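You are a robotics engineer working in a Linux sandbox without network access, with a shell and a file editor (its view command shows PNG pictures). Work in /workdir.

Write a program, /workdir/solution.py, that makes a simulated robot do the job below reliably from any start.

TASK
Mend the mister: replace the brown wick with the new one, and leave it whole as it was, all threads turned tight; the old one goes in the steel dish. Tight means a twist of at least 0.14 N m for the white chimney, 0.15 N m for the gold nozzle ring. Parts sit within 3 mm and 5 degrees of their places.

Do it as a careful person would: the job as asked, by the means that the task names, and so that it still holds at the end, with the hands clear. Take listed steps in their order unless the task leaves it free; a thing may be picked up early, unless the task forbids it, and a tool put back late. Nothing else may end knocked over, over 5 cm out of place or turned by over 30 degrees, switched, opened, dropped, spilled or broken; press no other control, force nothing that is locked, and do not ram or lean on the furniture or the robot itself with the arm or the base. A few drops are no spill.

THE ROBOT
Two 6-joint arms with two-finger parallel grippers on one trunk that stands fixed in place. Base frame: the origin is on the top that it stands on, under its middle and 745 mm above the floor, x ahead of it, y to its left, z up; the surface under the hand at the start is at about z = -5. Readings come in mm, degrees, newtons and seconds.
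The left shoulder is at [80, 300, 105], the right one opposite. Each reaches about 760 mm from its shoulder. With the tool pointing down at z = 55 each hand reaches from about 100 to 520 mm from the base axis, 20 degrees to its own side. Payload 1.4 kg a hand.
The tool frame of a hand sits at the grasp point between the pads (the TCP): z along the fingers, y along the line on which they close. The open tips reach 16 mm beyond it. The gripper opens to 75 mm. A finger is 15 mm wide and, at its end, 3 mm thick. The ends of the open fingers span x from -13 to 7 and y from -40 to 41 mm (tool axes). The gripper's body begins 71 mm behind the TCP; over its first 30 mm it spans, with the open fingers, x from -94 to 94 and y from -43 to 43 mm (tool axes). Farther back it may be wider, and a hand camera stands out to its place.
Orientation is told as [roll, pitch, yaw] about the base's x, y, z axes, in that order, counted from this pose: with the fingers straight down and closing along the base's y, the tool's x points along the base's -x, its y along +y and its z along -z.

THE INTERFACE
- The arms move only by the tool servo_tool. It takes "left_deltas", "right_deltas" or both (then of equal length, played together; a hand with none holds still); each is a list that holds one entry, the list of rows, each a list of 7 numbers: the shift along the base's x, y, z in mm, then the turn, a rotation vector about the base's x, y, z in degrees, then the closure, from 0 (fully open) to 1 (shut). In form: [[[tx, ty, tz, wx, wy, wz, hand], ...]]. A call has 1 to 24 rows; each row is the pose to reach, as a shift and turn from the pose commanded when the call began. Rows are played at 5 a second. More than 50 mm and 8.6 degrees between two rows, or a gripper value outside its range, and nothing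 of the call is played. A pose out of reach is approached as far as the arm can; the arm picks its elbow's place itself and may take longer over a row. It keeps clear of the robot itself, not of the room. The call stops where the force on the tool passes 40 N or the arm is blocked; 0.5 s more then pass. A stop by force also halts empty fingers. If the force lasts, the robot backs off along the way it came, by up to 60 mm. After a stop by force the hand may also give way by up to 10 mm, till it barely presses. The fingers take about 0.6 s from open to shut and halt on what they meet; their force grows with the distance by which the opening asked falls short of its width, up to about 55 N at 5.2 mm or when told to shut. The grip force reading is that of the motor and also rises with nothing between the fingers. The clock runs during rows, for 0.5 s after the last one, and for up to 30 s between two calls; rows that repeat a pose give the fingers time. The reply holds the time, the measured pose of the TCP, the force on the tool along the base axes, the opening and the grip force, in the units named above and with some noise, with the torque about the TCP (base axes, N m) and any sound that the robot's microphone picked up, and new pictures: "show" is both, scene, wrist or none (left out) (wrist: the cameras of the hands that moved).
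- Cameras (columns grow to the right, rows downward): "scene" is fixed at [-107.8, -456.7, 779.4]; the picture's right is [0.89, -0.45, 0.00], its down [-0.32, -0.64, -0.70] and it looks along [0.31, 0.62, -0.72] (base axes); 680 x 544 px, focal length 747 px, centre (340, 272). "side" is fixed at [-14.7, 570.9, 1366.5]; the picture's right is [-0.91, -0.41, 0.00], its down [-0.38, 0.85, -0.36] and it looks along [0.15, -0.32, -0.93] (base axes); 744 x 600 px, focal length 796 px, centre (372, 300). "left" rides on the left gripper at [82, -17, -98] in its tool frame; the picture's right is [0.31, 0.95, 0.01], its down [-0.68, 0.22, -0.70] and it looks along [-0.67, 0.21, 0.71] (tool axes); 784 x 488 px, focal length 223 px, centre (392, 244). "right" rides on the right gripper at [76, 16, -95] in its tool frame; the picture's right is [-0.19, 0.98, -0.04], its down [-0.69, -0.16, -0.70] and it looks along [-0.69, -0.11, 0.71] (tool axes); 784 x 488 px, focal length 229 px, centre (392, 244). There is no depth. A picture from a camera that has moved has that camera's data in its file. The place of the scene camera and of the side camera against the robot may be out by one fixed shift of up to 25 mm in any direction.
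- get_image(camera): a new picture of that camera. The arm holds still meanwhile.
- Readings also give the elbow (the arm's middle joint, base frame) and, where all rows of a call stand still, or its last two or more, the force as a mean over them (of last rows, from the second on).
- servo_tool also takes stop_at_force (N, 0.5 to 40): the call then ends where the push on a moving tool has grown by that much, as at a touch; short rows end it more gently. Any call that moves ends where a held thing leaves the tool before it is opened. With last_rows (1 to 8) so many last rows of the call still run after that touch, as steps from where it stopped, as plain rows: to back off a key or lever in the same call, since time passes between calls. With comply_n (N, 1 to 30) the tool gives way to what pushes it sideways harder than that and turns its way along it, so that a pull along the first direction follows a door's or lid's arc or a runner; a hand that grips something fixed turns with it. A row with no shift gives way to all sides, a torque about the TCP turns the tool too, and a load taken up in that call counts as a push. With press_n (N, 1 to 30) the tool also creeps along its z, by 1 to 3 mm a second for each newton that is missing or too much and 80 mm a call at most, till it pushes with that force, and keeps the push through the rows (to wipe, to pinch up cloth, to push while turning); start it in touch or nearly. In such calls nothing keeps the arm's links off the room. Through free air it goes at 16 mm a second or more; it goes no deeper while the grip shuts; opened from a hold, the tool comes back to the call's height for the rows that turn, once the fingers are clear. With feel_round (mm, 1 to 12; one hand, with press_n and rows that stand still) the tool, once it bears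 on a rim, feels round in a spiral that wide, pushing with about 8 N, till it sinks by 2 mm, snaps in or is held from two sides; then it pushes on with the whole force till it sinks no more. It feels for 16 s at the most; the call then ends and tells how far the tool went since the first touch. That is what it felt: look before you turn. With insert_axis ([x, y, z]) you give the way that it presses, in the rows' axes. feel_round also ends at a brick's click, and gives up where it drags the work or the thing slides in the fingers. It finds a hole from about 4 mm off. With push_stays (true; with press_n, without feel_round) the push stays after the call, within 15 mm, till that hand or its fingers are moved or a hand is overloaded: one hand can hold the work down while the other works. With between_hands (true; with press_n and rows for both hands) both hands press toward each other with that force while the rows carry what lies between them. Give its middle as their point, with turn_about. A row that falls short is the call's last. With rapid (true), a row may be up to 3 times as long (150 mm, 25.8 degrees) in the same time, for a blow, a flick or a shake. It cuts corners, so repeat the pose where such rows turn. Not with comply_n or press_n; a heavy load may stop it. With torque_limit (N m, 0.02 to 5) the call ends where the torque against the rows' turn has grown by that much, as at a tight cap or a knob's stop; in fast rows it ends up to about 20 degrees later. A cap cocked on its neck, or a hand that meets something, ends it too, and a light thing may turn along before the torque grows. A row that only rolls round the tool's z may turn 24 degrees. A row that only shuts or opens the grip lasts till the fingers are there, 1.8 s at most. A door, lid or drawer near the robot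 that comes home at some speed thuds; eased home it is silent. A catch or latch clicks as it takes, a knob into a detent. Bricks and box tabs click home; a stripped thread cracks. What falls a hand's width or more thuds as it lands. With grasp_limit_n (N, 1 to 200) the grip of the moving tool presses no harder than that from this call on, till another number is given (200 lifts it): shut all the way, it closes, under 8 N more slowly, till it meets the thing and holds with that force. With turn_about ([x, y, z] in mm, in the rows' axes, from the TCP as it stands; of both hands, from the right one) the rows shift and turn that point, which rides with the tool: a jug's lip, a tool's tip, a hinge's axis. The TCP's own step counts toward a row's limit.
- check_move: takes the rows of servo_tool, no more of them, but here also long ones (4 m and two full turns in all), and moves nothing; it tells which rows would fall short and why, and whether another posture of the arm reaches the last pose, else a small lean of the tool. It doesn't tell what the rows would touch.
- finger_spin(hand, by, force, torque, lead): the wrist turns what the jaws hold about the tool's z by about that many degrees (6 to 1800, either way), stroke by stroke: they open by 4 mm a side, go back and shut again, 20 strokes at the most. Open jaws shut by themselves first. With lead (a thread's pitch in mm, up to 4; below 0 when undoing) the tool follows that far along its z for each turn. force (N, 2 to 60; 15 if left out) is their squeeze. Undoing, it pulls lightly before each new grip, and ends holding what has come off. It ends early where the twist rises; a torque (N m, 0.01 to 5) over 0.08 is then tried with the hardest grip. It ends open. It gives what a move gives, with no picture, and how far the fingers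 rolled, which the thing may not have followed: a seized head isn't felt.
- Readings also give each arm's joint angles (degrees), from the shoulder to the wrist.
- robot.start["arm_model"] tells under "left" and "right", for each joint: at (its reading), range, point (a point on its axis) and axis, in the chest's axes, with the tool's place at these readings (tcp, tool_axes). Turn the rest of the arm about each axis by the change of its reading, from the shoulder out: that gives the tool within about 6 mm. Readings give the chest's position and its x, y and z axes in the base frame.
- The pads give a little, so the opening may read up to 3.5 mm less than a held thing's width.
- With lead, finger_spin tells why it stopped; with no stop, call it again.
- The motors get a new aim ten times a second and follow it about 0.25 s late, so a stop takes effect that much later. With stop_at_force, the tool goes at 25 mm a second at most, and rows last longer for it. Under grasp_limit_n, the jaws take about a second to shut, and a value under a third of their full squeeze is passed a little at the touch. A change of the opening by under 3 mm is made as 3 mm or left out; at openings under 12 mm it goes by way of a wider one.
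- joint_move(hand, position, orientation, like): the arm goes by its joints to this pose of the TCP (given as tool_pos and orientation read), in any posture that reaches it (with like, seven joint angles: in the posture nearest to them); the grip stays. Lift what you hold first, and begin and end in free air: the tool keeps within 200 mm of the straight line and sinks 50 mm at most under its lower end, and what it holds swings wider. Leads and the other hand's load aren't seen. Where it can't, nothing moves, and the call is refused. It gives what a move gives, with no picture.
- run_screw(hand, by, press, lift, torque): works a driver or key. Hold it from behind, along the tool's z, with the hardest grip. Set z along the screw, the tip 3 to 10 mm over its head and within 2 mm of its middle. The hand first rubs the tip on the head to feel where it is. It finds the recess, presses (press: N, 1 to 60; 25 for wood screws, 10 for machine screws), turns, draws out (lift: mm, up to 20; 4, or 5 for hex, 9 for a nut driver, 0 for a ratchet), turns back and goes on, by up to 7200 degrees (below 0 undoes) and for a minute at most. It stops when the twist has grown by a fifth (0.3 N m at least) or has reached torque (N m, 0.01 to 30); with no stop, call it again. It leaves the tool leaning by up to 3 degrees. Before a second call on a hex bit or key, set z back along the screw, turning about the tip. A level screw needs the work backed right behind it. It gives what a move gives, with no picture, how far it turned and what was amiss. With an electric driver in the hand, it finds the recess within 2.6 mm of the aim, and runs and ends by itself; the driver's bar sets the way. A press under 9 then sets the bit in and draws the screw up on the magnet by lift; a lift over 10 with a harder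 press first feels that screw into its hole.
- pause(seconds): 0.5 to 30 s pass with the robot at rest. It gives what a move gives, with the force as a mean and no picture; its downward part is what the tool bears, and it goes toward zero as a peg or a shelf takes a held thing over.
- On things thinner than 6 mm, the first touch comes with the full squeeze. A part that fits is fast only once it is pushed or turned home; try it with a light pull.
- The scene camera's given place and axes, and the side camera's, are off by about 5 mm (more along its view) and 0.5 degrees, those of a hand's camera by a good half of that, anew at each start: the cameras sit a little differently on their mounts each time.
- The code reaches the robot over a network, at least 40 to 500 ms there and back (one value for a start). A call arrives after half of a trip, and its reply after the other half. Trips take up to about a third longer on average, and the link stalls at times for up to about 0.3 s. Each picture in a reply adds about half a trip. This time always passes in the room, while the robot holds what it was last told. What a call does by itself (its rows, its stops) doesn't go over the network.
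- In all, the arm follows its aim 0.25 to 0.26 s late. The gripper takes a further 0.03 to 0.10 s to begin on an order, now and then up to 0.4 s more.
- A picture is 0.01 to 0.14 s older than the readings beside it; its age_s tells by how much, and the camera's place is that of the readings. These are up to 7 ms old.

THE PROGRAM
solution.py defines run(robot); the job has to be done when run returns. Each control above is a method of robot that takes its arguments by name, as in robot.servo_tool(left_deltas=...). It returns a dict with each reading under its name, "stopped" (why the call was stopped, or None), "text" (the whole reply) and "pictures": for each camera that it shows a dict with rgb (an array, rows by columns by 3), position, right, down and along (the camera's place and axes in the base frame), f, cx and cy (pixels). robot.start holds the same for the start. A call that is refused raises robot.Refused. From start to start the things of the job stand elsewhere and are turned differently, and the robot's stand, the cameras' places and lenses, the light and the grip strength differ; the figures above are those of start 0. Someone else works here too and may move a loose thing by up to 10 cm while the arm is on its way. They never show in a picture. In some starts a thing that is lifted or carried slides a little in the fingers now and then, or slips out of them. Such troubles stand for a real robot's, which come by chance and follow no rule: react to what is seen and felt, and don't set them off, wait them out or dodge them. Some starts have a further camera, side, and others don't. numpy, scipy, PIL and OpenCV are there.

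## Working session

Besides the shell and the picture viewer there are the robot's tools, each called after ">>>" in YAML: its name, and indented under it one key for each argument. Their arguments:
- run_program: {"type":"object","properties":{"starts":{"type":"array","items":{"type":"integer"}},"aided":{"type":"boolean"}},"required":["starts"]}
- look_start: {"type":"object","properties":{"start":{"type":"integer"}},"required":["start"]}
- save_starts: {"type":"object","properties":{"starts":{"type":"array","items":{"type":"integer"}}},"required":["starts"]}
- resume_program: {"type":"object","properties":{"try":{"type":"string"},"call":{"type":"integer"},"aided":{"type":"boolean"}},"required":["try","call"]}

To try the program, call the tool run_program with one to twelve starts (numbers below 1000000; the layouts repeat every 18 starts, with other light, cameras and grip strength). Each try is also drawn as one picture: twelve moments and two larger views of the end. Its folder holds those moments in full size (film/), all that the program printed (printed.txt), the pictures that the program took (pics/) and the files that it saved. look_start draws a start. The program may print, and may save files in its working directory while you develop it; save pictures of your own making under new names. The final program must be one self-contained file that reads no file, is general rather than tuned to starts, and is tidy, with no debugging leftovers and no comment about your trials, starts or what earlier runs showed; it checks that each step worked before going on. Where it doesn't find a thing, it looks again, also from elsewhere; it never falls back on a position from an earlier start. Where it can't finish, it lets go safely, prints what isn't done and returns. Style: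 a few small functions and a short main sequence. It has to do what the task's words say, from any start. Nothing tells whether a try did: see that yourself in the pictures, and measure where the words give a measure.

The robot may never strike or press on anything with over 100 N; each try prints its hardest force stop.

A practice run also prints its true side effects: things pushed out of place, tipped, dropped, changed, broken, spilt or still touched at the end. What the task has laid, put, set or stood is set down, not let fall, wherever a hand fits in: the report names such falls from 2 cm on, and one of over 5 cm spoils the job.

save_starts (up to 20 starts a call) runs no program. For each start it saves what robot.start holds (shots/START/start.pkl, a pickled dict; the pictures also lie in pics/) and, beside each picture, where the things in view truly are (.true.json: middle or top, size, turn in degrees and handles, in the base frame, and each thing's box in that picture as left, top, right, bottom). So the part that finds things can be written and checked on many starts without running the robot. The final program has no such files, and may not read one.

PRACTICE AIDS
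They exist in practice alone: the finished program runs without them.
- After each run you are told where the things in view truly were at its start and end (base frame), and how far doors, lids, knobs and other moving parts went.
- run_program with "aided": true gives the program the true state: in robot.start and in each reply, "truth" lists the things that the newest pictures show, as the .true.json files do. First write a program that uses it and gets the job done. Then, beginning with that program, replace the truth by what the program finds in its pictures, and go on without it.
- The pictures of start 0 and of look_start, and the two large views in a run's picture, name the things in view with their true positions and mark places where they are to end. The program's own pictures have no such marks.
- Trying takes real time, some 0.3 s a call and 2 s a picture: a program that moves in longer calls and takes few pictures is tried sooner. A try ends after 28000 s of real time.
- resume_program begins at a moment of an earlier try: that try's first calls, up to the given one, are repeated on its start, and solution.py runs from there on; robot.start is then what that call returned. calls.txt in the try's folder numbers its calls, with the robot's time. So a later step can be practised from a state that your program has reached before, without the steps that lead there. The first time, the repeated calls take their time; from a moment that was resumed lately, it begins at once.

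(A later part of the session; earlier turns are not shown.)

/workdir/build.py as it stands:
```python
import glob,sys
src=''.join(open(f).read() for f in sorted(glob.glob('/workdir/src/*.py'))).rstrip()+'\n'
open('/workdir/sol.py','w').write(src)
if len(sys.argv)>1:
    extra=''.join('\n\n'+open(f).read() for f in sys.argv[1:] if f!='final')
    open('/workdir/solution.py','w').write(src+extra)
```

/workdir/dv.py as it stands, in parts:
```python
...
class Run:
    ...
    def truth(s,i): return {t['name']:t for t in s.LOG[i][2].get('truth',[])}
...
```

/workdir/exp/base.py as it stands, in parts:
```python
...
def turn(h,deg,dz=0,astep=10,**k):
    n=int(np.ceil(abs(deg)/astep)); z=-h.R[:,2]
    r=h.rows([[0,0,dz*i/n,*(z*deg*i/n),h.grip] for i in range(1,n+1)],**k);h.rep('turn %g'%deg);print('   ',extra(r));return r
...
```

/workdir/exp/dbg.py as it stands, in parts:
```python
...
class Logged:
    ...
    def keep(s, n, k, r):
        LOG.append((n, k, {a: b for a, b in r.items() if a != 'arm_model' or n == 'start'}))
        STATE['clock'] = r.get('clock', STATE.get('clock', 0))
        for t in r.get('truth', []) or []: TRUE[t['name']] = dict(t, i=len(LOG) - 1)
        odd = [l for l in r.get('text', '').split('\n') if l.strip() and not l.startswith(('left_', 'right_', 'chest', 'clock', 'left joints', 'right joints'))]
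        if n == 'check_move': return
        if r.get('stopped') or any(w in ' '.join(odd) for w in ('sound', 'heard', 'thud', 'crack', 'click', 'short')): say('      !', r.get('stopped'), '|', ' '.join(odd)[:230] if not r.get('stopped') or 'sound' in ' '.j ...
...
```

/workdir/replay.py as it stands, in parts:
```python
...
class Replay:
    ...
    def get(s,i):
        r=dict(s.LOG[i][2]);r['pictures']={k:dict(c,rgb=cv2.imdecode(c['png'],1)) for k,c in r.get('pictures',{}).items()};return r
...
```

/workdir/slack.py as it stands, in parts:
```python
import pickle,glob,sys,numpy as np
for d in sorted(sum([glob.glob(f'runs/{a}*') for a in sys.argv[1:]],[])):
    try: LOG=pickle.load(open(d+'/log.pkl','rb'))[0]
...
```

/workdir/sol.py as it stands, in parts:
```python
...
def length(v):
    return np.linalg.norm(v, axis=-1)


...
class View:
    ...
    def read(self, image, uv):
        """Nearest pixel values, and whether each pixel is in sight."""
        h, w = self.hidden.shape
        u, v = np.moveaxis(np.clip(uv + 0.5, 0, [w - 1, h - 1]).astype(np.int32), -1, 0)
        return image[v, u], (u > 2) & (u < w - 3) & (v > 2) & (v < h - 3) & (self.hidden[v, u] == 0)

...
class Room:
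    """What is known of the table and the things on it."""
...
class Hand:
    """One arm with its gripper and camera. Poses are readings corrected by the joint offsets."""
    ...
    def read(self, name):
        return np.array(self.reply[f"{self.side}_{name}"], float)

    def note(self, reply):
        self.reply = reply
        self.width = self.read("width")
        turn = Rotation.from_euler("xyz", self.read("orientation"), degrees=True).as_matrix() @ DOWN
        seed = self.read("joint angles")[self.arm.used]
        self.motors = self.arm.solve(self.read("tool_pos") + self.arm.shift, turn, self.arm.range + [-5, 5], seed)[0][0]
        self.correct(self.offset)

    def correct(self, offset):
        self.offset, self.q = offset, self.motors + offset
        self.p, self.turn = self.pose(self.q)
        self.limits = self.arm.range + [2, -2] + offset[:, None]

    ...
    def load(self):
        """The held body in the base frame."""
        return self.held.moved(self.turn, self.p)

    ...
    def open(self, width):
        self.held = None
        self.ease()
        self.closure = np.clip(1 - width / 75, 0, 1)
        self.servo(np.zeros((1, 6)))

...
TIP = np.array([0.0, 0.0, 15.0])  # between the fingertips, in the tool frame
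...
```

View /workdir/runs/036_start141/film.png

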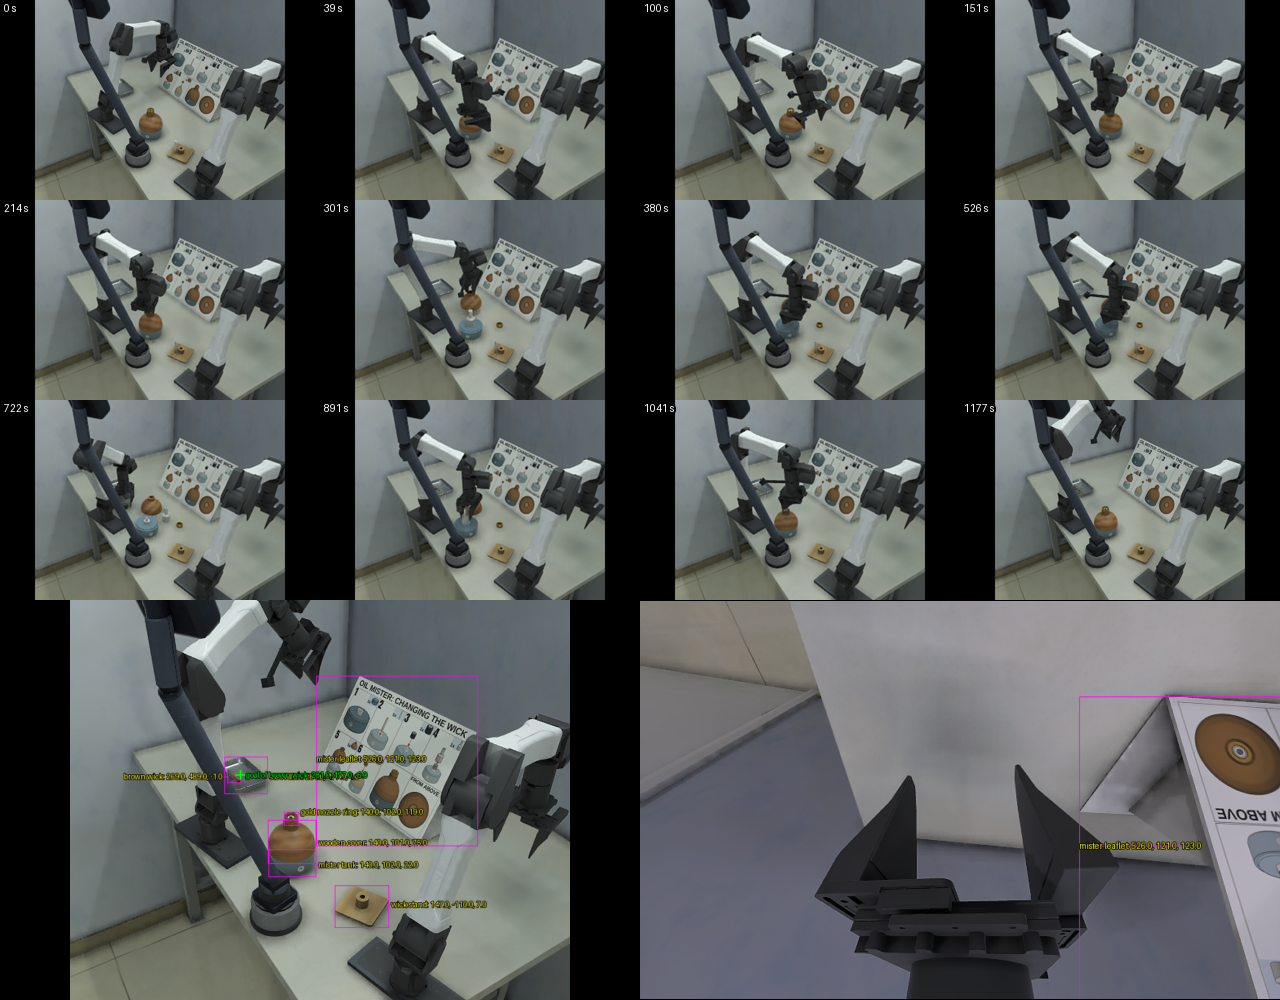

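```bash
cd /workdir && python3 build.py exp/dbg.py && cat > t6.py <<'E'
from dv import *
import glob,os
for d in sorted(glob.glob(f'runs/{sys.argv[1]}*')):
    if not os.path.exists(d+'/log.pkl'): continue
    r=Run(d); last=None; out=[]
    heads=[(int(l.split()[0]),l[11:].split('=')[0].strip()) for l in open(d+'/dbg.txt') if '=====' in l]
    for i in range(len(r.LOG)):
        t=r.truth(i).get('mister tank')
        if t:
            x=np.r_[t['centre'][:2],t['yaw']]
            if last is None: first=x
            else:
                dd=x-last[1]; dd[2]=(dd[2]+180)%360-180
                if length(dd[:2])>3.2 or abs(dd[2])>4: out.append('%d-%d %s %s'%(last[0],i,[h for j,h in heads if j<i][-1:],dd))
            last=i,x
    print(d,last[1]-first); [print('    ',o) for o in out]
E
python3 t6.py 03[0-2]; python3 t6.py 029
```

```text
runs/031_start65 [-6. -4. -6.]
runs/031_start66 [0. 1. 1.]
runs/031_start67 [-17.   5. 169.]
     254-255 [] [-14.   5. 167.]
runs/031_start68 [-1.  0. -1.]
runs/031_start71 [  21.  -13. -194.]
     259-260 [] [ 19. -13. 163.]
runs/032_start72 [-1. -2. -6.]
runs/032_start73 [-2. -1.  0.]
runs/032_start74 [-3. -2. -2.]
runs/032_start75 [0. 0. 0.]
runs/032_start76 [ 4.  6. -6.]
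     263-264 [] [-1.  8.  0.]
runs/032_start77 [ 3. -7. -8.]
     245-246 [] [ 8.  0. -1.]
runs/029_start125 [ 2. -3. -4.]
```

>>> run_program:
  starts: [141,140,135]
  aided: true

```text
start 141: the program ran to its end; ended at 1115 s after 676 calls; force stops 0; side effects: none; picture: runs/038_start141/film.png
truly, at the start (base frame, mm): mister tank middle [148.0, 77.0, 22.0], turned -60.0 degrees; new wick middle [127.0, -95.0, 34.0], turned 147.0 degrees; wooden cover middle [148.0, 77.0, 75.0], turned -60.0 degrees; white chimney middle [148.0, 77.0, 82.0], turned -60.0 degrees; gold nozzle ring middle [148.0, 77.0, 119.0], turned -60.0 degrees; mist dish top [280.0, 475.0, -6.0], turned -100.0 degrees; mister leaflet middle [526.0, 121.0, 123.0], turned -98.0 degrees; steel dish middle [280.0, 475.0, 1.0], turned -100.0 degrees; wick stand middle [147.0, -110.0, 7.0], turned -76.0 degrees
truly, at the end (base frame, mm): mister tank middle [147.0, 81.0, 22.0], turned -54.0 degrees; new wick middle [147.0, 81.0, 37.0], turned -170.0 degrees; wooden cover middle [147.0, 80.0, 75.0], turned -42.0 degrees; white chimney middle [147.0, 81.0, 82.0], turned -153.0 degrees; gold nozzle ring middle [147.0, 81.0, 119.0], turned -149.0 degrees; brown wick middle [318.0, 475.0, -1.0], turned 173.0 degrees; mist dish top [281.0, 475.0, -6.0], turned -100.0 degrees; mister leaflet middle [526.0, 121.0, 123.0], turned -98.0 degrees; wick stand middle [147.0, -110.0, 7.0], turned -76.0 degrees; steel dish middle [281.0, 475.0, 1.0], turned -100.0 degrees
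[]  676  1115 END cpu 92 pics 80

start 140: the program ran to its end; ended at 1179 s after 637 calls; force stops 0; side effects: none; picture: runs/038_start140/film.png
truly, at the start (base frame, mm): mister tank middle [220.0, -111.0, 24.0], turned -90.0 degrees; new wick middle [144.0, -484.0, 36.0], turned 102.0 degrees; wooden cover middle [220.0, -111.0, 77.0], turned -90.0 degrees; white chimney middle [220.0, -111.0, 85.0], turned -90.0 degrees; gold nozzle ring middle [220.0, -111.0, 123.0], turned -90.0 degrees; mist dish top [157.0, 130.0, -3.0], turned -78.0 degrees; mister leaflet middle [464.0, -226.0, 126.0], turned -85.0 degrees; wick stand middle [125.0, -478.0, 9.0], turned -74.0 degrees; steel dish middle [157.0, 130.0, 3.0], turned -78.0 degrees
truly, at the end (base frame, mm): mister tank middle [222.0, -111.0, 24.0], turned -94.0 degrees; new wick middle [222.0, -111.0, 39.0], turned -142.0 degrees; wooden cover middle [222.0, -112.0, 77.0], turned -90.0 degrees; white chimney middle [222.0, -111.0, 85.0], turned 86.0 degrees; gold nozzle ring middle [222.0, -111.0, 123.0], turned -103.0 degrees; brown wick middle [160.0, 126.0, 2.0], turned -144.0 degrees; mist dish top [157.0, 130.0, -3.0], turned -78.0 degrees; mister leaflet middle [464.0, -226.0, 126.0], turned -85.0 degrees; steel dish middle [157.0, 130.0, 3.0], turned -78.0 degrees; wick stand middle [125.0, -478.0, 9.0], turned -74.0 degrees
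[]  637  1179 END cpu 88 pics 77

start 135: the program ran to its end; ended at 1126 s after 666 calls; force stops 0; side effects: none; picture: runs/038_start135/film.png
truly, at the start (base frame, mm): mister tank middle [186.0, 173.0, 27.0], turned -41.0 degrees; new wick middle [103.0, -129.0, 40.0], turned -66.0 degrees; wooden cover middle [186.0, 173.0, 85.0], turned -41.0 degrees; white chimney middle [186.0, 173.0, 93.0], turned -41.0 degrees; gold nozzle ring middle [186.0, 173.0, 134.0], turned -41.0 degrees; mist dish top [214.0, 432.0, -3.0], turned -144.0 degrees; mister leaflet middle [485.0, 108.0, 125.0], turned -116.0 degrees; steel dish middle [214.0, 432.0, 4.0], turned -144.0 degrees; wick stand middle [121.0, -152.0, 10.0], turned -100.0 degrees
truly, at the end (base frame, mm): mister tank middle [174.0, 176.0, 27.0], turned -32.0 degrees; new wick middle [174.0, 177.0, 43.0], turned 38.0 degrees; wooden cover middle [173.0, 177.0, 85.0], turned -90.0 degrees; white chimney middle [174.0, 176.0, 93.0], turned -129.0 degrees; gold nozzle ring middle [174.0, 176.0, 134.0], turned -124.0 degrees; brown wick middle [225.0, 428.0, 2.0], turned 175.0 degrees; mist dish top [214.0, 433.0, -3.0], turned -144.0 degrees; mister leaflet middle [485.0, 108.0, 125.0], turned -116.0 degrees; wick stand middle [121.0, -152.0, 10.0], turned -100.0 degrees; steel dish middle [214.0, 433.0, 4.0], turned -144.0 degrees
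[]  666  1126 END cpu 93 pics 81
```

```bash
cd /workdir && cp solution_034.py solution.py; python3 t6.py 038; for s in 141 135 140; do echo == $s; grep "spin\|pull_off\| ! \|reach_for" runs/038_start$s/dbg.txt | sed 's/  */ /g' | cut -c1-150 | head -32; done
```

```text
runs/038_start135 [-12.   3.   9.]
     193-194 [] [-6.  3.  9.]
runs/038_start140 [ 2.  0. -4.]
runs/038_start141 [-1.  4.  6.]
== 141
 40 115 reach_for q [67. 3. 99. 79. 90. -3.] tilt 0 gap 70
 51 134 spin 175 12 F[ 2.7 1.1 10.8] Tz-0.07 w29.7 tip [157.5 78.5 117.2]
 64 156 spin 175 12 F[ 2.3 1. 10.3] Tz-0.05 w29.7 tip [158.7 78.9 117. ]
 75 177 spin 175 12 F[ 4.8 1.2 14.2] Tz-0.06 w29.9 tip [158. 78.8 115.5]
 86 198 spin 175 12 F[ 5.9 1.6 12.7] Tz-0.05 w29.9 tip [158.8 79.8 116.1]
 98 220 spin 175 12 F[ 3.4 1.6 11.2] Tz-0.07 w28.8 tip [158.8 79.9 115.4]
 112 243 spin 175 12 F[ 4.7 1.3 13.7] Tz-0.08 w28.6 tip [158.4 79.9 117.5]
 117 249 pull_off True 0.93 dz 0.3
 140 282 reach_for q [ 66. -21. 123. 52. 88. -4.] tilt 25 gap 57
 146 293 pull_off True 
 167 324 reach_for q [ 66. 4. 111. 66. 90. 5.] tilt 0 gap 72
 178 343 spin 175 16 F[ 3.7 3.5 16.4] Tz-0.07 w37.6 tip [157.4 78.9 62.4]
 191 366 spin 175 16 F[ 6.1 2.6 17.2] Tz-0.09 w37.8 tip [156.2 81.5 63.2]
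 204 388 spin 175 16 F[ 5.1 -2.3 17.4] Tz-0.08 w38.1 tip [157.5 82.5 64. ]
 213 407 spin 175 16 F[ 2.9 1.7 19.3] Tz-0.08 w37.8 tip [156.7 82. 62.9]
 224 428 spin 175 16 F[ 4.1 1.5 15.5] Tz-0.11 w37.6 tip [157.3 82.6 63.4]
 235 449 spin 175 16 F[ 4.2 1.8 14.7] Tz-0.09 w37.2 tip [157.6 83. 62.8]
 240 456 pull_off True 0.75 dz 0.3
 263 487 reach_for q [ 67. 3. 113. 64. 90. -4.] tilt 0 gap 69
 268 494 pull_off True 
 286 519 reach_for q [ 71. -25. 137. 40. 100. 18.] tilt 30 gap 53
 292 529 pull_off True 
 322 586 reach_for q [ 79. 12. 105. 34. 84. -10.] tilt 30 gap 54
 331 598 pull_off True 
 362 635 ! stopped in row 4 (left hand): the force on the tool changed by as much as was asked; the commanded pose now lies on the row's line, as far 
 363 636 ! stopped in row 4 (left hand): the force on the tool changed by as much as was asked; the commanded pose now lies on the row's line, as far 
 374 650 reach_for q [ 43. 16. 113. 51. 90. 13.] tilt 0 gap 20
 379 657 pull_off True 
 411 697 reach_for q [ 61. 40. 71. 68. 90. -59.] tilt 0 gap 53
 420 708 pull_off True 
 440 734 ! stopped in row 5 (left hand): the force on the tool changed by as much as was asked; the commanded pose now lies on the row's line, as far 
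 454 757 spin -175 16 F[ 3.3 -1.4 12. ] Tz0.05 w37.4 tip [156. 82.9 60.8]
== 135
 43 124 reach_for q [ 46. -8. 105. 83. 90. -14.] tilt 0 gap 45
 52 140 spin 175 12 F[ 3.6 -0.1 11.1] Tz-0.05 w33.2 tip [201.1 171.3 134.9]
 62 160 spin 175 12 F[ 2.5 2.2 10.5] Tz-0.01 w33.0 tip [201.9 171.5 134.4]
 72 180 spin 175 12 F[ 4.2 4.8 14.2] Tz-0.01 w31.5 tip [202.7 173.1 134.3]
 82 201 spin 175 12 F[2. 1.5 9.7] Tz-0.05 w31.9 tip [202. 171.9 134.8]
 96 225 spin 175 12 F[ 2.9 3.1 11.9] Tz-0.04 w32.8 tip [201.3 172.1 134.7]
 108 248 spin 175 12 F[ 2.5 1.6 12.3] Tz-0.03 w33.0 tip [201.2 171.5 134.6]
 112 253 pull_off True 0.81 dz 0.8
 131 283 reach_for q [ 56. -32. 127. 66. 116. 51.] tilt 32 gap 14
 142 300 pull_off True 
 161 329 reach_for q [ 47. -9. 120. 69. 90. -23.] tilt 0 gap 46
 171 346 spin 175 16 F[ 3.7 2.1 15.2] Tz-0.04 w42.0 tip [202.6 170.3 76.5]
 182 368 spin 175 16 F[ 3.1 1.4 16.6] Tz-0.07 w41.8 tip [202. 169.7 76.4]
 194 390 spin 175 16 F[ 3.2 6.7 16.6] Tz-0.03 w41.4 tip [196.5 171.6 78.4]
 207 412 spin 175 16 F[ 7.8 0.8 16.5] Tz-0.03 w40.7 tip [194.1 175.7 77.4]
 222 437 spin 175 16 F[ 4.9 3.8 18.6] Tz-0.09 w40.7 tip [193.9 175.1 75.8]
 234 460 spin 175 16 F[ 2.7 2.4 16.3] Tz-0.04 w41.6 tip [193.7 175.7 76.1]
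 239 467 pull_off True 0.74 dz 0.4
 256 493 reach_for q [ 38. -10. 122. 68. 90. 19.] tilt 0 gap 50
 263 504 pull_off True 
 283 531 reach_for q [ 46. -20. 128. 63. 84. -34.] tilt 10 gap 42
 288 541 pull_off True 
 317 593 reach_for q [82. 17. 94. 39. 86. -7.] tilt 30 gap 57
 324 604 pull_off True 
 366 659 reach_for q [ 26. 17. 109. 53. 90. 46.] tilt 0 gap 31
 370 665 pull_off True 
 401 703 reach_for q [56. 23. 96. 61. 90. 6.] tilt 0 gap 56
 406 710 pull_off True 
 438 756 spin -175 16 F[-4.6 -1.1 14.5] Tz0.03 w41.8 tip [193.9 175.2 72.9]
 450 780 spin -175 16 F[ 1.3 -1. 12. ] Tz0.05 w41.2 tip [192.4 175.2 73.5]
 463 808 spin -175 16 F[-2.4 0.5 16.2] Tz0.03 w40.9 tip [192.5 175.8 73.3]
 477 838 spin -175 16 F[-2.3 -1.6 17.1] Tz0.24 w41.2 tip [192.2 175.4 72.8]
== 140
 40 121 reach_for q [51. 6. 96. 79. 90. -9.] tilt 0 gap 71
 54 145 spin 175 12 F[-0.7 2.7 10.3] Tz-0.06 w30.4 tip [ 226. -106.8 120.4]
 65 167 spin 175 12 F[-1.3 1.2 10.2] Tz-0.08 w30.0 tip [ 226.4 -107. 119.4]
 75 189 spin 175 12 F[-0.5 2. 11.9] Tz-0.04 w30.0 tip [ 226.5 -106.8 119.8]
 86 213 spin 175 12 F[-1.1 1.1 11. ] Tz-0.09 w28.8 tip [ 226.1 -106.3 120.3]
 96 234 spin 175 12 F[-1.8 1.4 12.3] Tz-0.04 w29.2 tip [ 226.8 -107.1 120.6]
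 106 256 spin 175 12 F[-1. -0.2 15.4] Tz-0.08 w28.8 tip [ 226.9 -107.4 119.3]
 112 263 pull_off True 0.91 dz -0.2
 131 293 reach_for q [ 49. -18. 120. 52. 90. -1.] tilt 25 gap 51
 136 304 pull_off True 
 153 330 reach_for q [ 51. 6. 107. 66. 90. -8.] tilt 0 gap 75
 162 348 spin 175 16 F[ 0.5 2.3 14.9] Tz-0.05 w37.6 tip [ 225.2 -106.2 66.4]
 174 373 spin 175 16 F[-3.3 2.8 13.5] Tz-0.10 w38.0 tip [ 226.9 -105.6 65.8]
 187 400 spin 175 16 F[-1.3 4.9 18.2] Tz-0.10 w38.4 tip [ 226.8 -105.9 65.6]
 199 425 spin 175 16 F[-2. 4. 15.3] Tz-0.05 w38.4 tip [ 227. -106. 65.9]
 210 448 spin 175 16 F[-2. 1.8 15.2] Tz-0.08 w38.0 tip [ 227.4 -106. 65.6]
 221 471 spin 175 16 F[-2.8 3.5 14.6] Tz-0.07 w37.2 tip [ 226.9 -106. 65.3]
 227 479 pull_off True 0.81 dz 0.2
 245 508 reach_for q [ 48. 7. 107. 65. 90. 7.] tilt 0 gap 84
 251 518 pull_off True 
 269 547 reach_for q [ 54. -21. 133. 39. 102. 21.] tilt 30 gap 45
 277 561 pull_off True 
 306 615 reach_for q [-56. -32. 139. 46. 106. 29.] tilt 30 gap 45
 311 624 pull_off True 
 349 683 reach_for q [-22. 6. 123. 50. 90. 18.] tilt 0 gap 39
 353 689 pull_off True 
 382 730 reach_for q [ 70. -10. 134. 55. 90. 61.] tilt 0 gap 39
 391 741 pull_off True 
 423 794 spin -175 16 F[ 3.2 -1.6 15.2] Tz0.04 w38.0 tip [ 227.9 -106. 61.8]
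 433 816 spin -175 16 F[ 2.7 -0.8 14.8] Tz0.03 w37.6 tip [ 226.7 -105. 62.8]
 445 845 spin -175 16 F[ 2.9 1. 13.7] Tz0.08 w37.6 tip [ 226.5 -105.6 63.7]
 457 873 spin -175 16 F[ 1.3 -2.2 14.7] Tz0.01 w37.6 tip [ 226.6 -105.2 62.5]
```

```bash
cd /workdir && cat > t7.py <<'E'
from dv import *
np.set_printoptions(precision=1,suppress=True,linewidth=200)
r=Run(sys.argv[1])
for i in range(int(sys.argv[2]),int(sys.argv[3])+1):
    n,k,a=r.LOG[i]
    if n!='servo_tool' or ('press_n' not in k and len(sys.argv)<5): continue
    s='left' if 'left_deltas' in k else 'right';rows=np.array(k[s+'_deltas'][0]);T=r.truth(i)
    f=lambda t: '' if not t else '%s t%s y%s'%(t['centre'],t.get('tilt'),t['yaw'])
    print(i,len(rows),np.array(a[s+'_tool_pos']),np.array(a[s+'_orientation']),'F',np.array(a[s+'_ft_force']),a[s+'_ft_torque'][2],a[s+'_width'],f(T.get('mister tank')),f(T.get('white chimney')),(a['stopped'] or '')[:40])
E
python3 t7.py 038_start135 165 240; python3 t7.py 038_start141 170 240
```

```text
170 3 [192.1 186.1  82.8] [  -4.9    1.9 -132.8] F [-2.3 -4.  22.2] 0.08 42.0 [186.0, 173.0, 27.0] t0 y-41.0 [186.0, 173.0, 93.0] t0 y-41.0 
171 24 [187.6 181.1  86.3] [ 3.7  1.2 41.4] F [ 3.7  2.1 15.2] -0.04 42.0 [186.0, 173.0, 27.0] t0 y-41.0 [186.0, 173.0, 94.0] t0 y133.0 
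181 3 [192.8 186.2  83.5] [  -4.9    1.7 -132.5] F [-2.4 -4.3 21.3] 0.04 41.8 [186.0, 173.0, 27.0] t0 y-41.0 [186.0, 173.0, 94.0] t0 y133.0 
182 24 [186.9 180.6  86.1] [ 3.3  1.  41.5] F [ 3.1  1.4 16.6] -0.07 41.8 [186.0, 173.0, 27.0] t0 y-41.0 [186.0, 173.0, 96.0] t0 y-54.0 
193 3 [191.8 185.9  83.8] [  -3.2    1.4 -135.6] F [-2.5 -7.5 22.8] 0.02 41.4 [186.0, 173.0, 27.0] t0 y-41.0 [186.0, 173.0, 96.0] t0 y-54.0 
194 24 [182.2 182.3  89.1] [ 6.   1.5 36.9] F [ 3.2  6.7 16.6] -0.03 41.4 [180.0, 176.0, 29.0] t2 y-32.0 [179.0, 174.0, 99.0] t2 y119.0 
206 3 [183.6 190.3  84.4] [  -3.9    1.5 -132.9] F [ 2.5 -5.  23.3] -0.02 40.9 [178.0, 177.0, 27.0] t0 y-30.0 [178.0, 177.0, 97.0] t0 y121.0 
207 24 [179.1 186.4  87.2] [ 4.2 -0.1 41.3] F [ 7.8  0.8 16.5] -0.03 40.7 [178.0, 178.0, 27.0] t0 y-29.0 [178.0, 178.0, 99.0] t0 y-64.0 
221 3 [184.5 191.6  83. ] [  -4.5    1.4 -136.3] F [-2.  -4.8 22.8] 0.04 40.9 [178.0, 178.0, 27.0] t0 y-29.0 [178.0, 178.0, 99.0] t0 y-63.0 
222 24 [179.1 185.9  86. ] [ 4.1  1.5 36.9] F [ 4.9  3.8 18.6] -0.09 40.7 [178.0, 178.0, 27.0] t0 y-29.0 [177.0, 177.0, 100.0] t2 y110.0 
233 3 [184.9 191.4  84.5] [  -4.7    1.5 -132.9] F [-2.  -4.6 21.9] 0.04 41.6 [178.0, 178.0, 27.0] t0 y-29.0 [178.0, 179.0, 99.0] t0 y114.0 
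234 24 [178.5 186.5  85.6] [ 2.7  0.7 41. ] F [ 2.7  2.4 16.3] -0.04 41.6 [178.0, 178.0, 27.0] t0 y-29.0 [176.0, 178.0, 100.0] t2 y-72.0 
177 3 [150.7  89.7  77.1] [  -2.5    0.  -153.1] F [-3.4 -1.5 22.7] 0.02 37.6 [148.0, 77.0, 22.0] t0 y-60.0 [148.0, 77.0, 82.0] t0 y-60.0 
178 24 [153.5  82.7  80.1] [ 1.2  1.2 19.8] F [ 3.7  3.5 16.4] -0.07 37.6 [148.0, 77.0, 22.0] t0 y-60.0 [148.0, 77.0, 83.0] t0 y115.0 
190 3 [151.9  90.8  77.4] [  -1.1   -0.1 -155. ] F [-3.4 -3.7 21.5] 0.05 38.1 [148.0, 77.0, 22.0] t0 y-60.0 [148.0, 77.0, 83.0] t0 y117.0 
191 24 [152.4  84.8  81.1] [ 2.9  1.1 17.7] F [ 6.1  2.6 17.2] -0.09 37.8 [149.0, 80.0, 22.0] t0 y-56.0 [149.0, 80.0, 85.0] t0 y-69.0 
203 3 [151.7  93.5  77.8] [  -2.3   -0.5 -152.2] F [-4.2 -0.8 22.6] -0.04 38.1 [149.0, 80.0, 22.0] t0 y-56.0 [149.0, 80.0, 85.0] t0 y-67.0 
204 24 [153.4  86.4  81.6] [ 0.6  0.6 21.6] F [ 5.1 -2.3 17.4] -0.08 38.1 [149.0, 80.0, 22.0] t0 y-56.0 [149.0, 81.0, 86.0] t0 y108.0 
212 3 [152.8  93.9  77. ] [  -2.    -0.3 -153.8] F [-4.7 -1.9 23.9] -0.01 37.8 [149.0, 80.0, 22.0] t0 y-56.0 [149.0, 80.0, 86.0] t0 y109.0 
213 24 [152.9  85.7  80.7] [ 1.5  1.6 19.2] F [ 2.9  1.7 19.3] -0.08 37.8 [150.0, 81.0, 22.0] t0 y-55.0 [149.0, 81.0, 88.0] t0 y-78.0 
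223 3 [152.   93.7  76.9] [  -2.8    0.2 -154.1] F [-3.2 -0.4 24.1] 0.02 37.6 [149.0, 81.0, 22.0] t0 y-55.0 [149.0, 81.0, 88.0] t0 y-77.0 
224 24 [153.2  86.3  81.1] [ 1.2  0.9 18.1] F [ 4.1  1.5 15.5] -0.11 37.6 [150.0, 81.0, 22.0] t0 y-54.0 [148.0, 81.0, 89.0] t4 y95.0 
234 3 [152.7  94.2  77.3] [  -1.7   -0.2 -153.8] F [-3.9 -2.5 22.9] -0.04 37.2 [150.0, 81.0, 22.0] t0 y-54.0 [150.0, 81.0, 88.0] t1 y94.0 
235 24 [153.7  86.5  80.6] [ 1.9  1.4 18.9] F [ 4.2  1.8 14.7] -0.09 37.2 [150.0, 81.0, 22.0] t0 y-54.0 [148.0, 81.0, 89.0] t3 y-93.0 
```

```bash
cd /workdir && cat > t8.py <<'E'
from replay import *
import glob,os,re
rows=[]
for d in sorted(sum([glob.glob(f'runs/{a}*') for a in sys.argv[1:]],[])):
    if not os.path.exists(d+'/log.pkl') or not os.path.exists(d+'/snaps.pkl'): continue
    S=pickle.load(open(d+'/snaps.pkl','rb'))
    if not S: continue
    h0=S[min(S)][2][1][2]
    r=Replay(d.split('/')[1],1e9); h=Hand(r,h0['side'],Room()); h.correct(h0['offset'])
    def st(i):
        a=r.LOG[i][2]; h.note(a); T={t['name']:t for t in a.get('truth',[])}.get('mister tank')
        return np.degrees(h.turn[2,:2]), h.p+h.turn@TIP, T, h.read('ft_force'), h.width
    for i,(n,k,a) in enumerate(r.LOG):
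        key=h.side+'_deltas'
        if n=='servo_tool' and 'press_n' in k and key in k and len(k[key][0])>=12 and len(r.LOG[i-1][1].get(key,[[]])[0])==3:
            pre,a0,a1=st(i-3 if r.LOG[i-3][0]=='servo_tool' else i-4),st(i-1),st(i)
            if not(a0[2] and a1[2]): continue
            mv=length(np.subtract(a1[2]['centre'],a0[2]['centre'])[:2])
            rows.append((d[5:],i,k['press_n'],np.sign(k[key][0][0][5]),mv,a1[2].get('tilt') or 0,*pre[0],*a0[0],*a1[0],length(a1[3][:2])))
pickle.dump(rows,open('strokes.pkl','wb'))
A=np.array([r[2:] for r in rows],float)
for pr in (12,16):
  for sg in (1,-1):
    B=A[(A[:,0]==pr)&(A[:,1]==sg)]; print(pr,sg,len(B),'mean move %.2f'%B[:,2].mean(),'n>3:',(B[:,2]>3).sum(),'tilted',(B[:,3]>0).sum(),'lean mean',B[:,4:10].mean(0),'sd',B[:,4:10].std(0))
for r in sorted(rows,key=lambda r:-r[4])[:25]: print(r[0],r[1],np.array(r[2:]))
E
python3 t8.py 02 03
```

```text
12 1 156 mean move 0.03 n>3: 0 tilted 0 lean mean [ 0.1 -0.1  0.4  0.6  0.3 -0.5] sd [0.3 0.4 0.4 0.4 0.6 0.6]
12 -1 72 mean move 0.11 n>3: 0 tilted 0 lean mean [ 0.   0.1  0.3 -0.5  0.6  0.3] sd [0.3 0.4 0.4 0.5 0.6 0.5]
16 1 144 mean move 0.44 n>3: 6 tilted 3 lean mean [ 0.1 -0.1  0.5  0.   0.2 -0.3] sd [0.2 0.4 0.3 0.5 0.6 0.6]
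16 -1 73 mean move 0.24 n>3: 0 tilted 3 lean mean [-0.   0.   0.3 -0.3  0.1 -0. ] sd [0.3 0.4 0.3 0.4 0.6 0.5]
021_start34 168 [16.   1.   6.   1.  -0.1  1.   0.5  0.6  1.7  1.1  5. ]
021_start33 207 [16.   1.   5.   0.   0.1  0.1  0.5 -0.  -0.5  0.1  5.9]
023_start51 179 [16.   1.   4.2  0.  -0.2 -0.2  0.4  0.3 -1.  -0.   6. ]
023_start60 161 [16.   1.   4.2  0.   0.  -0.1  0.4  0.2 -1.  -0.2  6. ]
023_start60 173 [16.   1.   4.2  0.   0.   0.1  0.3  0.3 -0.9  0.1  6.3]
025_start48 172 [16.   1.   4.1  0.   0.3  0.3  0.6  0.5 -0.2  0.7  8.3]
022_start60 160 [16.   1.   2.8  0.   0.   0.   0.5  0.3 -0.5  0.3  8.6]
021_start36 202 [16.   1.   2.2  0.   0.1  0.4  0.5  1.  -0.6  1.1  5.7]
021_start42 176 [16.   1.   2.2  0.   0.1  0.4  0.8  0.5  0.2  0.6  4.2]
022_start51 197 [16.   1.   2.2  0.   0.2 -0.2  0.3  0.4 -0.3 -0.2  5.6]
023_start60 435 [16.  -1.   2.   1.   0.8  0.7  0.9 -0.1  0.8  0.8  3.1]
025_start48 200 [16.   1.   2.   0.   0.2 -0.2  0.3 -0.1 -0.2 -0.   8.2]
025_start49 159 [16.   1.   2.   0.   0.3 -0.8  0.9 -0.2  0.2 -0.9  4.6]
021_start36 167 [16.   1.   1.4  0.  -0.1 -0.1  0.1  0.  -0.4  0.   6.1]
022_start51 186 [16.   1.   1.4  0.  -0.1 -0.2 -0.2  0.2  0.1 -0.1  7.4]
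025_start44 215 [16.   1.   1.4  0.   0.2 -0.8  0.3 -0.3 -0.4 -1.4  4.8]
025_start48 436 [16.  -1.   1.4  0.   0.3  0.5  0.5  0.   1.2  1.1  1.2]
020_start12 177 [16.   1.   1.   0.   0.1 -0.1  0.5  0.1  0.8  0.1  3.3]
020_start12 197 [16.   1.   1.   0.   0.1  0.   0.5  0.5  1.1 -0.2  3.1]
020_start13 51 [12.   1.   1.   0.  -0.1 -0.4  0.4  0.1 -0.4 -0.6  4.8]
020_start13 71 [12.   1.   1.   0.   0.1 -0.2  0.6  0.6  0.5 -0.8  5.4]
020_start13 168 [16.   1.   1.   0.   0.3 -0.6  1.  -0.3  0.3 -0.7  7.3]
021_start31 142 [16.   1.   1.   0.   0.2 -0.5  0.6 -0.8 -0.5 -0.4  5.5]
021_start31 451 [16.  -1.   1.   0.   0.   0.4  0.5  0.5  0.4 -0.1  0.9]
021_start33 183 [16.   1.   1.   0.  -0.   0.5  0.2  1.1  0.3  0.2  3.7]
```

```bash
cd /workdir && python3 build.py final && cmp solution.py solution_034.py && echo same && awk 'length>120' solution.py | wc -l && python3 - <<'E'
import ast,re,collections
src=open('solution.py').read(); t=ast.parse(src)
words=collections.Counter(re.findall(r'[A-Za-z_]\w*',src))
names=[n.name for n in ast.walk(t) if isinstance(n,(ast.FunctionDef,ast.ClassDef))]
names+=[x.id for n in t.body if isinstance(n,ast.Assign) for g in n.targets for x in ast.walk(g) if isinstance(x,ast.Name)]
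names+=[a.asname or a.name for n in t.body if isinstance(n,(ast.Import,ast.ImportFrom)) for a in n.names]
print('unused:',[n for n in names if words[n]<2])
E
grep -n -i "print(\|debug\|trial\|earlier\|todo\|layout\|start [0-9]" solution.py
```

```text
same
0
unused: []
1983:        print(f"Stopped: {trouble}. Not done: {', '.join(undone)}.")
```

>>> run_program:
  starts: [172,147,148,152,159,161]

```text
start 172: the simulator could not run this start; take another

start 147: the program ran to its end; ended at 1044 s after 636 calls; force stops 0; side effects: none; picture: runs/039_start147/film.png
truly, at the start (base frame, mm): mister tank middle [202.0, 157.0, 32.0], turned -68.0 degrees; new wick middle [151.0, -194.0, 45.0], turned 158.0 degrees; wooden cover middle [202.0, 157.0, 90.0], turned -68.0 degrees; white chimney middle [202.0, 157.0, 98.0], turned -68.0 degrees; gold nozzle ring middle [202.0, 157.0, 139.0], turned -68.0 degrees; mist dish top [171.0, 442.0, 3.0], turned -81.0 degrees; mister leaflet middle [431.0, 157.0, 131.0], turned -92.0 degrees; steel dish middle [171.0, 442.0, 10.0], turned -81.0 degrees; wick stand middle [170.0, -186.0, 16.0], turned -79.0 degrees
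truly, at the end (base frame, mm): mister tank middle [200.0, 157.0, 32.0], turned -68.0 degrees; new wick middle [201.0, 157.0, 49.0], turned 127.0 degrees; wooden cover middle [200.0, 156.0, 90.0], turned -90.0 degrees; white chimney middle [200.0, 157.0, 98.0], turned -121.0 degrees; gold nozzle ring middle [201.0, 157.0, 139.0], turned 145.0 degrees; brown wick middle [147.0, 432.0, 8.0], turned -140.0 degrees; mist dish top [170.0, 443.0, 3.0], turned -81.0 degrees; wick stand middle [170.0, -186.0, 16.0], turned -79.0 degrees; mister leaflet middle [431.0, 157.0, 131.0], turned -92.0 degrees; steel dish middle [170.0, 443.0, 10.0], turned -81.0 degrees

start 148: the program ran to its end; ended at 1274 s after 763 calls; force stops 0; side effects: none; picture: runs/039_start148/film.png
truly, at the start (base frame, mm): mister tank middle [140.0, -49.0, 30.0], turned -86.0 degrees; new wick middle [213.0, -210.0, 43.0], turned -36.0 degrees; wooden cover middle [140.0, -49.0, 86.0], turned -86.0 degrees; white chimney middle [140.0, -49.0, 93.0], turned -86.0 degrees; gold nozzle ring middle [140.0, -49.0, 132.0], turned -86.0 degrees; mister leaflet middle [487.0, 91.0, 130.0], turned -101.0 degrees; wick stand middle [198.0, -227.0, 15.0], turned -95.0 degrees; steel dish middle [184.0, 400.0, 8.0], turned -99.0 degrees
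truly, at the end (base frame, mm): mister tank middle [141.0, -51.0, 30.0], turned -90.0 degrees; new wick middle [141.0, -51.0, 46.0], turned 69.0 degrees; wooden cover middle [141.0, -50.0, 86.0], turned -105.0 degrees; white chimney middle [141.0, -51.0, 93.0], turned -31.0 degrees; gold nozzle ring middle [141.0, -51.0, 132.0], turned 177.0 degrees; brown wick middle [190.0, 410.0, 7.0], turned 11.0 degrees; mist dish top [183.0, 404.0, 2.0], turned -99.0 degrees; mister leaflet middle [487.0, 91.0, 130.0], turned -101.0 degrees; wick stand middle [198.0, -227.0, 15.0], turned -95.0 degrees; steel dish middle [183.0, 404.0, 8.0], turned -99.0 degrees

start 152: the program ran to its end; ended at 1349 s after 885 calls; force stops 0; side effects: none; picture: runs/039_start152/film.png
truly, at the start (base frame, mm): mister tank middle [112.0, 81.0, 28.0], turned -130.0 degrees; new wick middle [-39.0, -88.0, 39.0], turned 15.0 degrees; wooden cover middle [112.0, 81.0, 81.0], turned -130.0 degrees; gold nozzle ring middle [112.0, 81.0, 126.0], turned -130.0 degrees; mist dish top [211.0, 494.0, 0.0], turned -133.0 degrees; steel dish middle [211.0, 494.0, 7.0], turned -133.0 degrees; mister leaflet middle [314.0, 3.0, 129.0], turned -117.0 degrees; wick stand middle [-43.0, -111.0, 12.0], turned -106.0 degrees
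truly, at the end (base frame, mm): mister tank middle [109.0, 81.0, 28.0], turned -135.0 degrees; new wick middle [109.0, 82.0, 42.0], turned 33.0 degrees; wooden cover middle [109.0, 81.0, 81.0], turned -125.0 degrees; white chimney middle [109.0, 81.0, 88.0], turned -25.0 degrees; gold nozzle ring middle [109.0, 81.0, 126.0], turned 9.0 degrees; brown wick middle [206.0, 496.0, 5.0], turned -80.0 degrees; mist dish top [212.0, 494.0, 0.0], turned -133.0 degrees; mister leaflet middle [314.0, 3.0, 129.0], turned -117.0 degrees; steel dish middle [212.0, 494.0, 7.0], turned -133.0 degrees

start 159: the program ran to its end; ended at 1084 s after 705 calls; force stops 0; side effects: none; picture: runs/039_start159/film.png
truly, at the start (base frame, mm): mister tank middle [148.0, 77.0, 22.0], turned -60.0 degrees; new wick middle [127.0, -95.0, 34.0], turned 147.0 degrees; wooden cover middle [148.0, 77.0, 75.0], turned -60.0 degrees; white chimney middle [148.0, 77.0, 82.0], turned -60.0 degrees; gold nozzle ring middle [148.0, 77.0, 119.0], turned -60.0 degrees; mist dish top [280.0, 475.0, -6.0], turned -100.0 degrees; mister leaflet middle [526.0, 121.0, 123.0], turned -98.0 degrees; steel dish middle [280.0, 475.0, 1.0], turned -100.0 degrees; wick stand middle [147.0, -110.0, 7.0], turned -76.0 degrees
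truly, at the end (base frame, mm): mister tank middle [161.0, 90.0, 22.0], turned -49.0 degrees; new wick middle [161.0, 90.0, 37.0], turned -177.0 degrees; wooden cover middle [161.0, 90.0, 75.0], turned 28.0 degrees; white chimney middle [161.0, 90.0, 82.0], turned 54.0 degrees; gold nozzle ring middle [161.0, 90.0, 119.0], turned -108.0 degrees; brown wick middle [285.0, 478.0, -1.0], turned -13.0 degrees; mist dish top [280.0, 475.0, -6.0], turned -100.0 degrees; mister leaflet middle [526.0, 121.0, 123.0], turned -98.0 degrees; wick stand middle [147.0, -110.0, 7.0], turned -76.0 degrees; steel dish middle [280.0, 475.0, 1.0], turned -100.0 degrees

start 161: the program ran to its end; ended at 1387 s after 686 calls; force stops 0; side effects: none; picture: runs/039_start161/film.png
truly, at the start (base frame, mm): mister tank middle [170.0, -44.0, 27.0], turned 74.0 degrees; new wick middle [52.0, 119.0, 40.0], turned 101.0 degrees; wooden cover middle [170.0, -44.0, 83.0], turned 74.0 degrees; white chimney middle [170.0, -44.0, 91.0], turned 74.0 degrees; gold nozzle ring middle [170.0, -44.0, 131.0], turned 74.0 degrees; mist dish top [192.0, -467.0, -2.0], turned 76.0 degrees; steel dish middle [192.0, -467.0, 5.0], turned 76.0 degrees; wick stand middle [52.0, 119.0, 11.0], turned 97.0 degrees
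truly, at the end (base frame, mm): mister tank middle [174.0, -48.0, 27.0], turned 67.0 degrees; new wick middle [174.0, -48.0, 43.0], turned 165.0 degrees; black mist head middle [174.0, -48.0, 73.0], turned 63.0 degrees; wooden cover middle [174.0, -47.0, 83.0], turned 5.0 degrees; white chimney middle [174.0, -48.0, 91.0], turned 2.0 degrees; gold nozzle ring middle [174.0, -48.0, 131.0], turned 25.0 degrees; brown wick middle [211.0, -487.0, 3.0], turned -19.0 degrees; mist dish top [192.0, -471.0, -2.0], turned 76.0 degrees; steel dish middle [192.0, -471.0, 5.0], turned 76.0 degrees
```

```bash
cd /workdir; cat runs/039_*/printed.txt | wc -c; for s in runs/034_* runs/035_* runs/036_* runs/039_*; do [ -f $s/calls.txt ] && echo -n "${s#runs/*_start}:$(grep -c get_image $s/calls.txt)/$(ls $s/pics | grep -c png) "; done; echo; ls runs/039_start152/pics | head -5; cut -d' ' -f4- runs/039_start152/calls.txt | sort | uniq -c
```

```text
0
126:84/88 127:79/83 128:78/82 129:83/87 130:84/88 131:78/82 132:83/87 133:79/83 134:86/90 135:80/84 137:105/109 138:81/85 139:80/84 140:81/85 141:85/89 142:85/89 143:84/88 147:79/83 148:103/107 152:99/103 159:83/87 161:83/87 
000_left.json
000_left.png
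000_right.json
000_right.png
000_scene.json
     71 check_move
     99 get_image
    715 servo_tool
```

View /workdir/runs/039_start152/film.png

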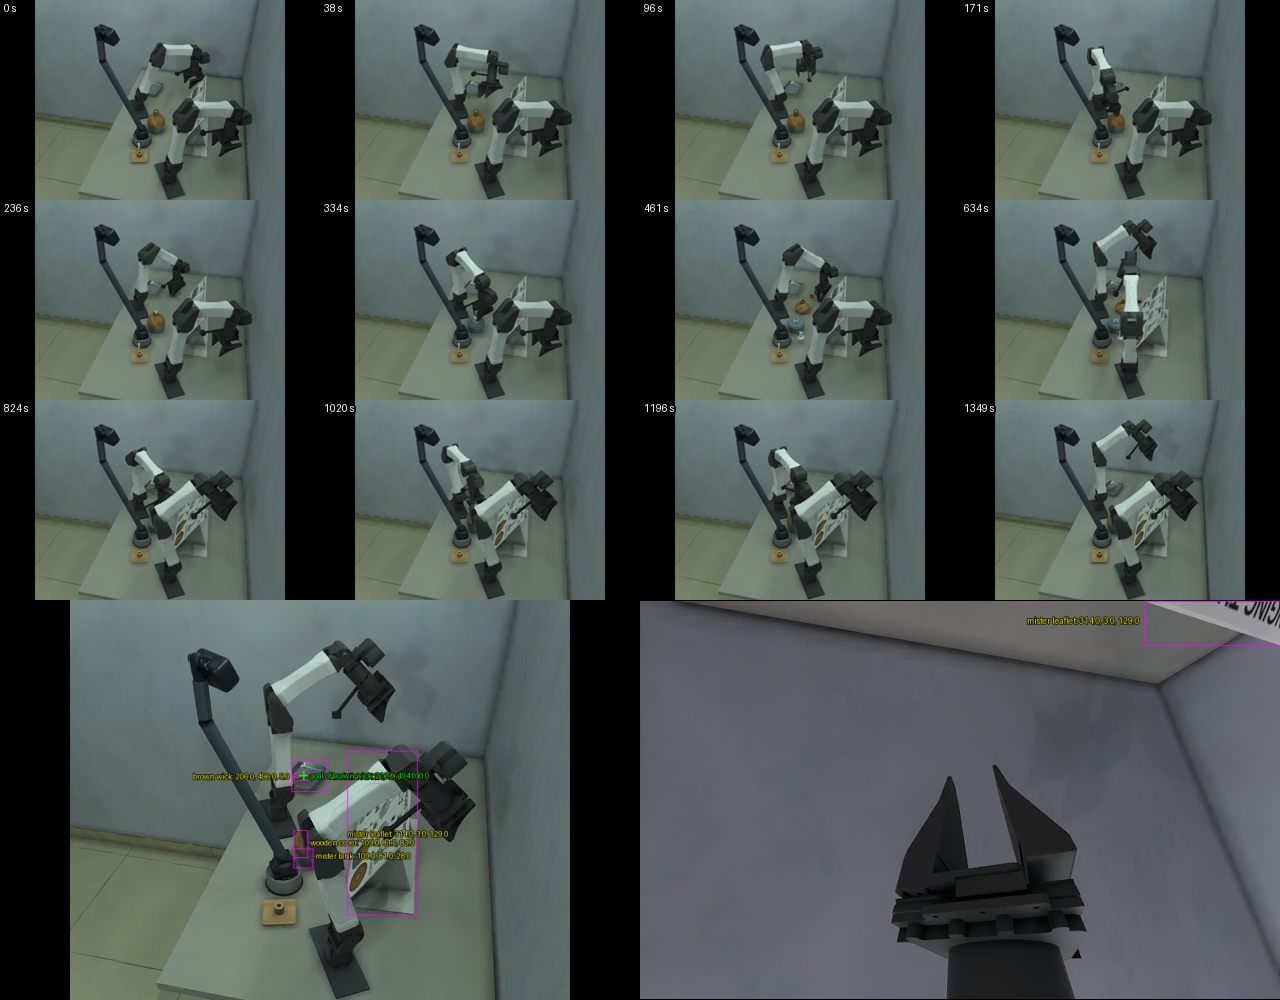

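```bash
cd /workdir && cat > t9.py <<'E'
import glob,json,sys,numpy as np
from PIL import Image,ImageDraw
for k,run in enumerate(sys.argv[1:]):
    F=[f for f in sorted(glob.glob(f'runs/{run}/pics/*.png')) if '/000_' not in f]; keep=[];last=None
    for f in F[12:]:
        j=json.load(open(f[:-3]+'json')); p=np.array(next(v for a,v in j.items() if 'pos' in a),float); p*=1000 if np.abs(p).max()<3 else 1
        if last is None or np.linalg.norm(p-last)>45: keep.append(f)
        last=p
    W,H,C=160,100,8; M=Image.new('RGB',(W*C,H*(-(-len(keep)//C))))
    for i,f in enumerate(keep):
        im=Image.open(f).convert('RGB').resize((W,H),Image.LANCZOS).point(lambda x:min(255,int(x*1.5))); ImageDraw.Draw(im).text((2,2),f.split('/')[-1][:5],fill='yellow'); M.paste(im,(i%C*W,i//C*H))
    M.save(f'm{k+1}.png'); print(run,len(keep))
E
python3 t9.py 039_start148 039_start152 035_start137
```

```text
039_start148 59
039_start152 44
035_start137 43
```

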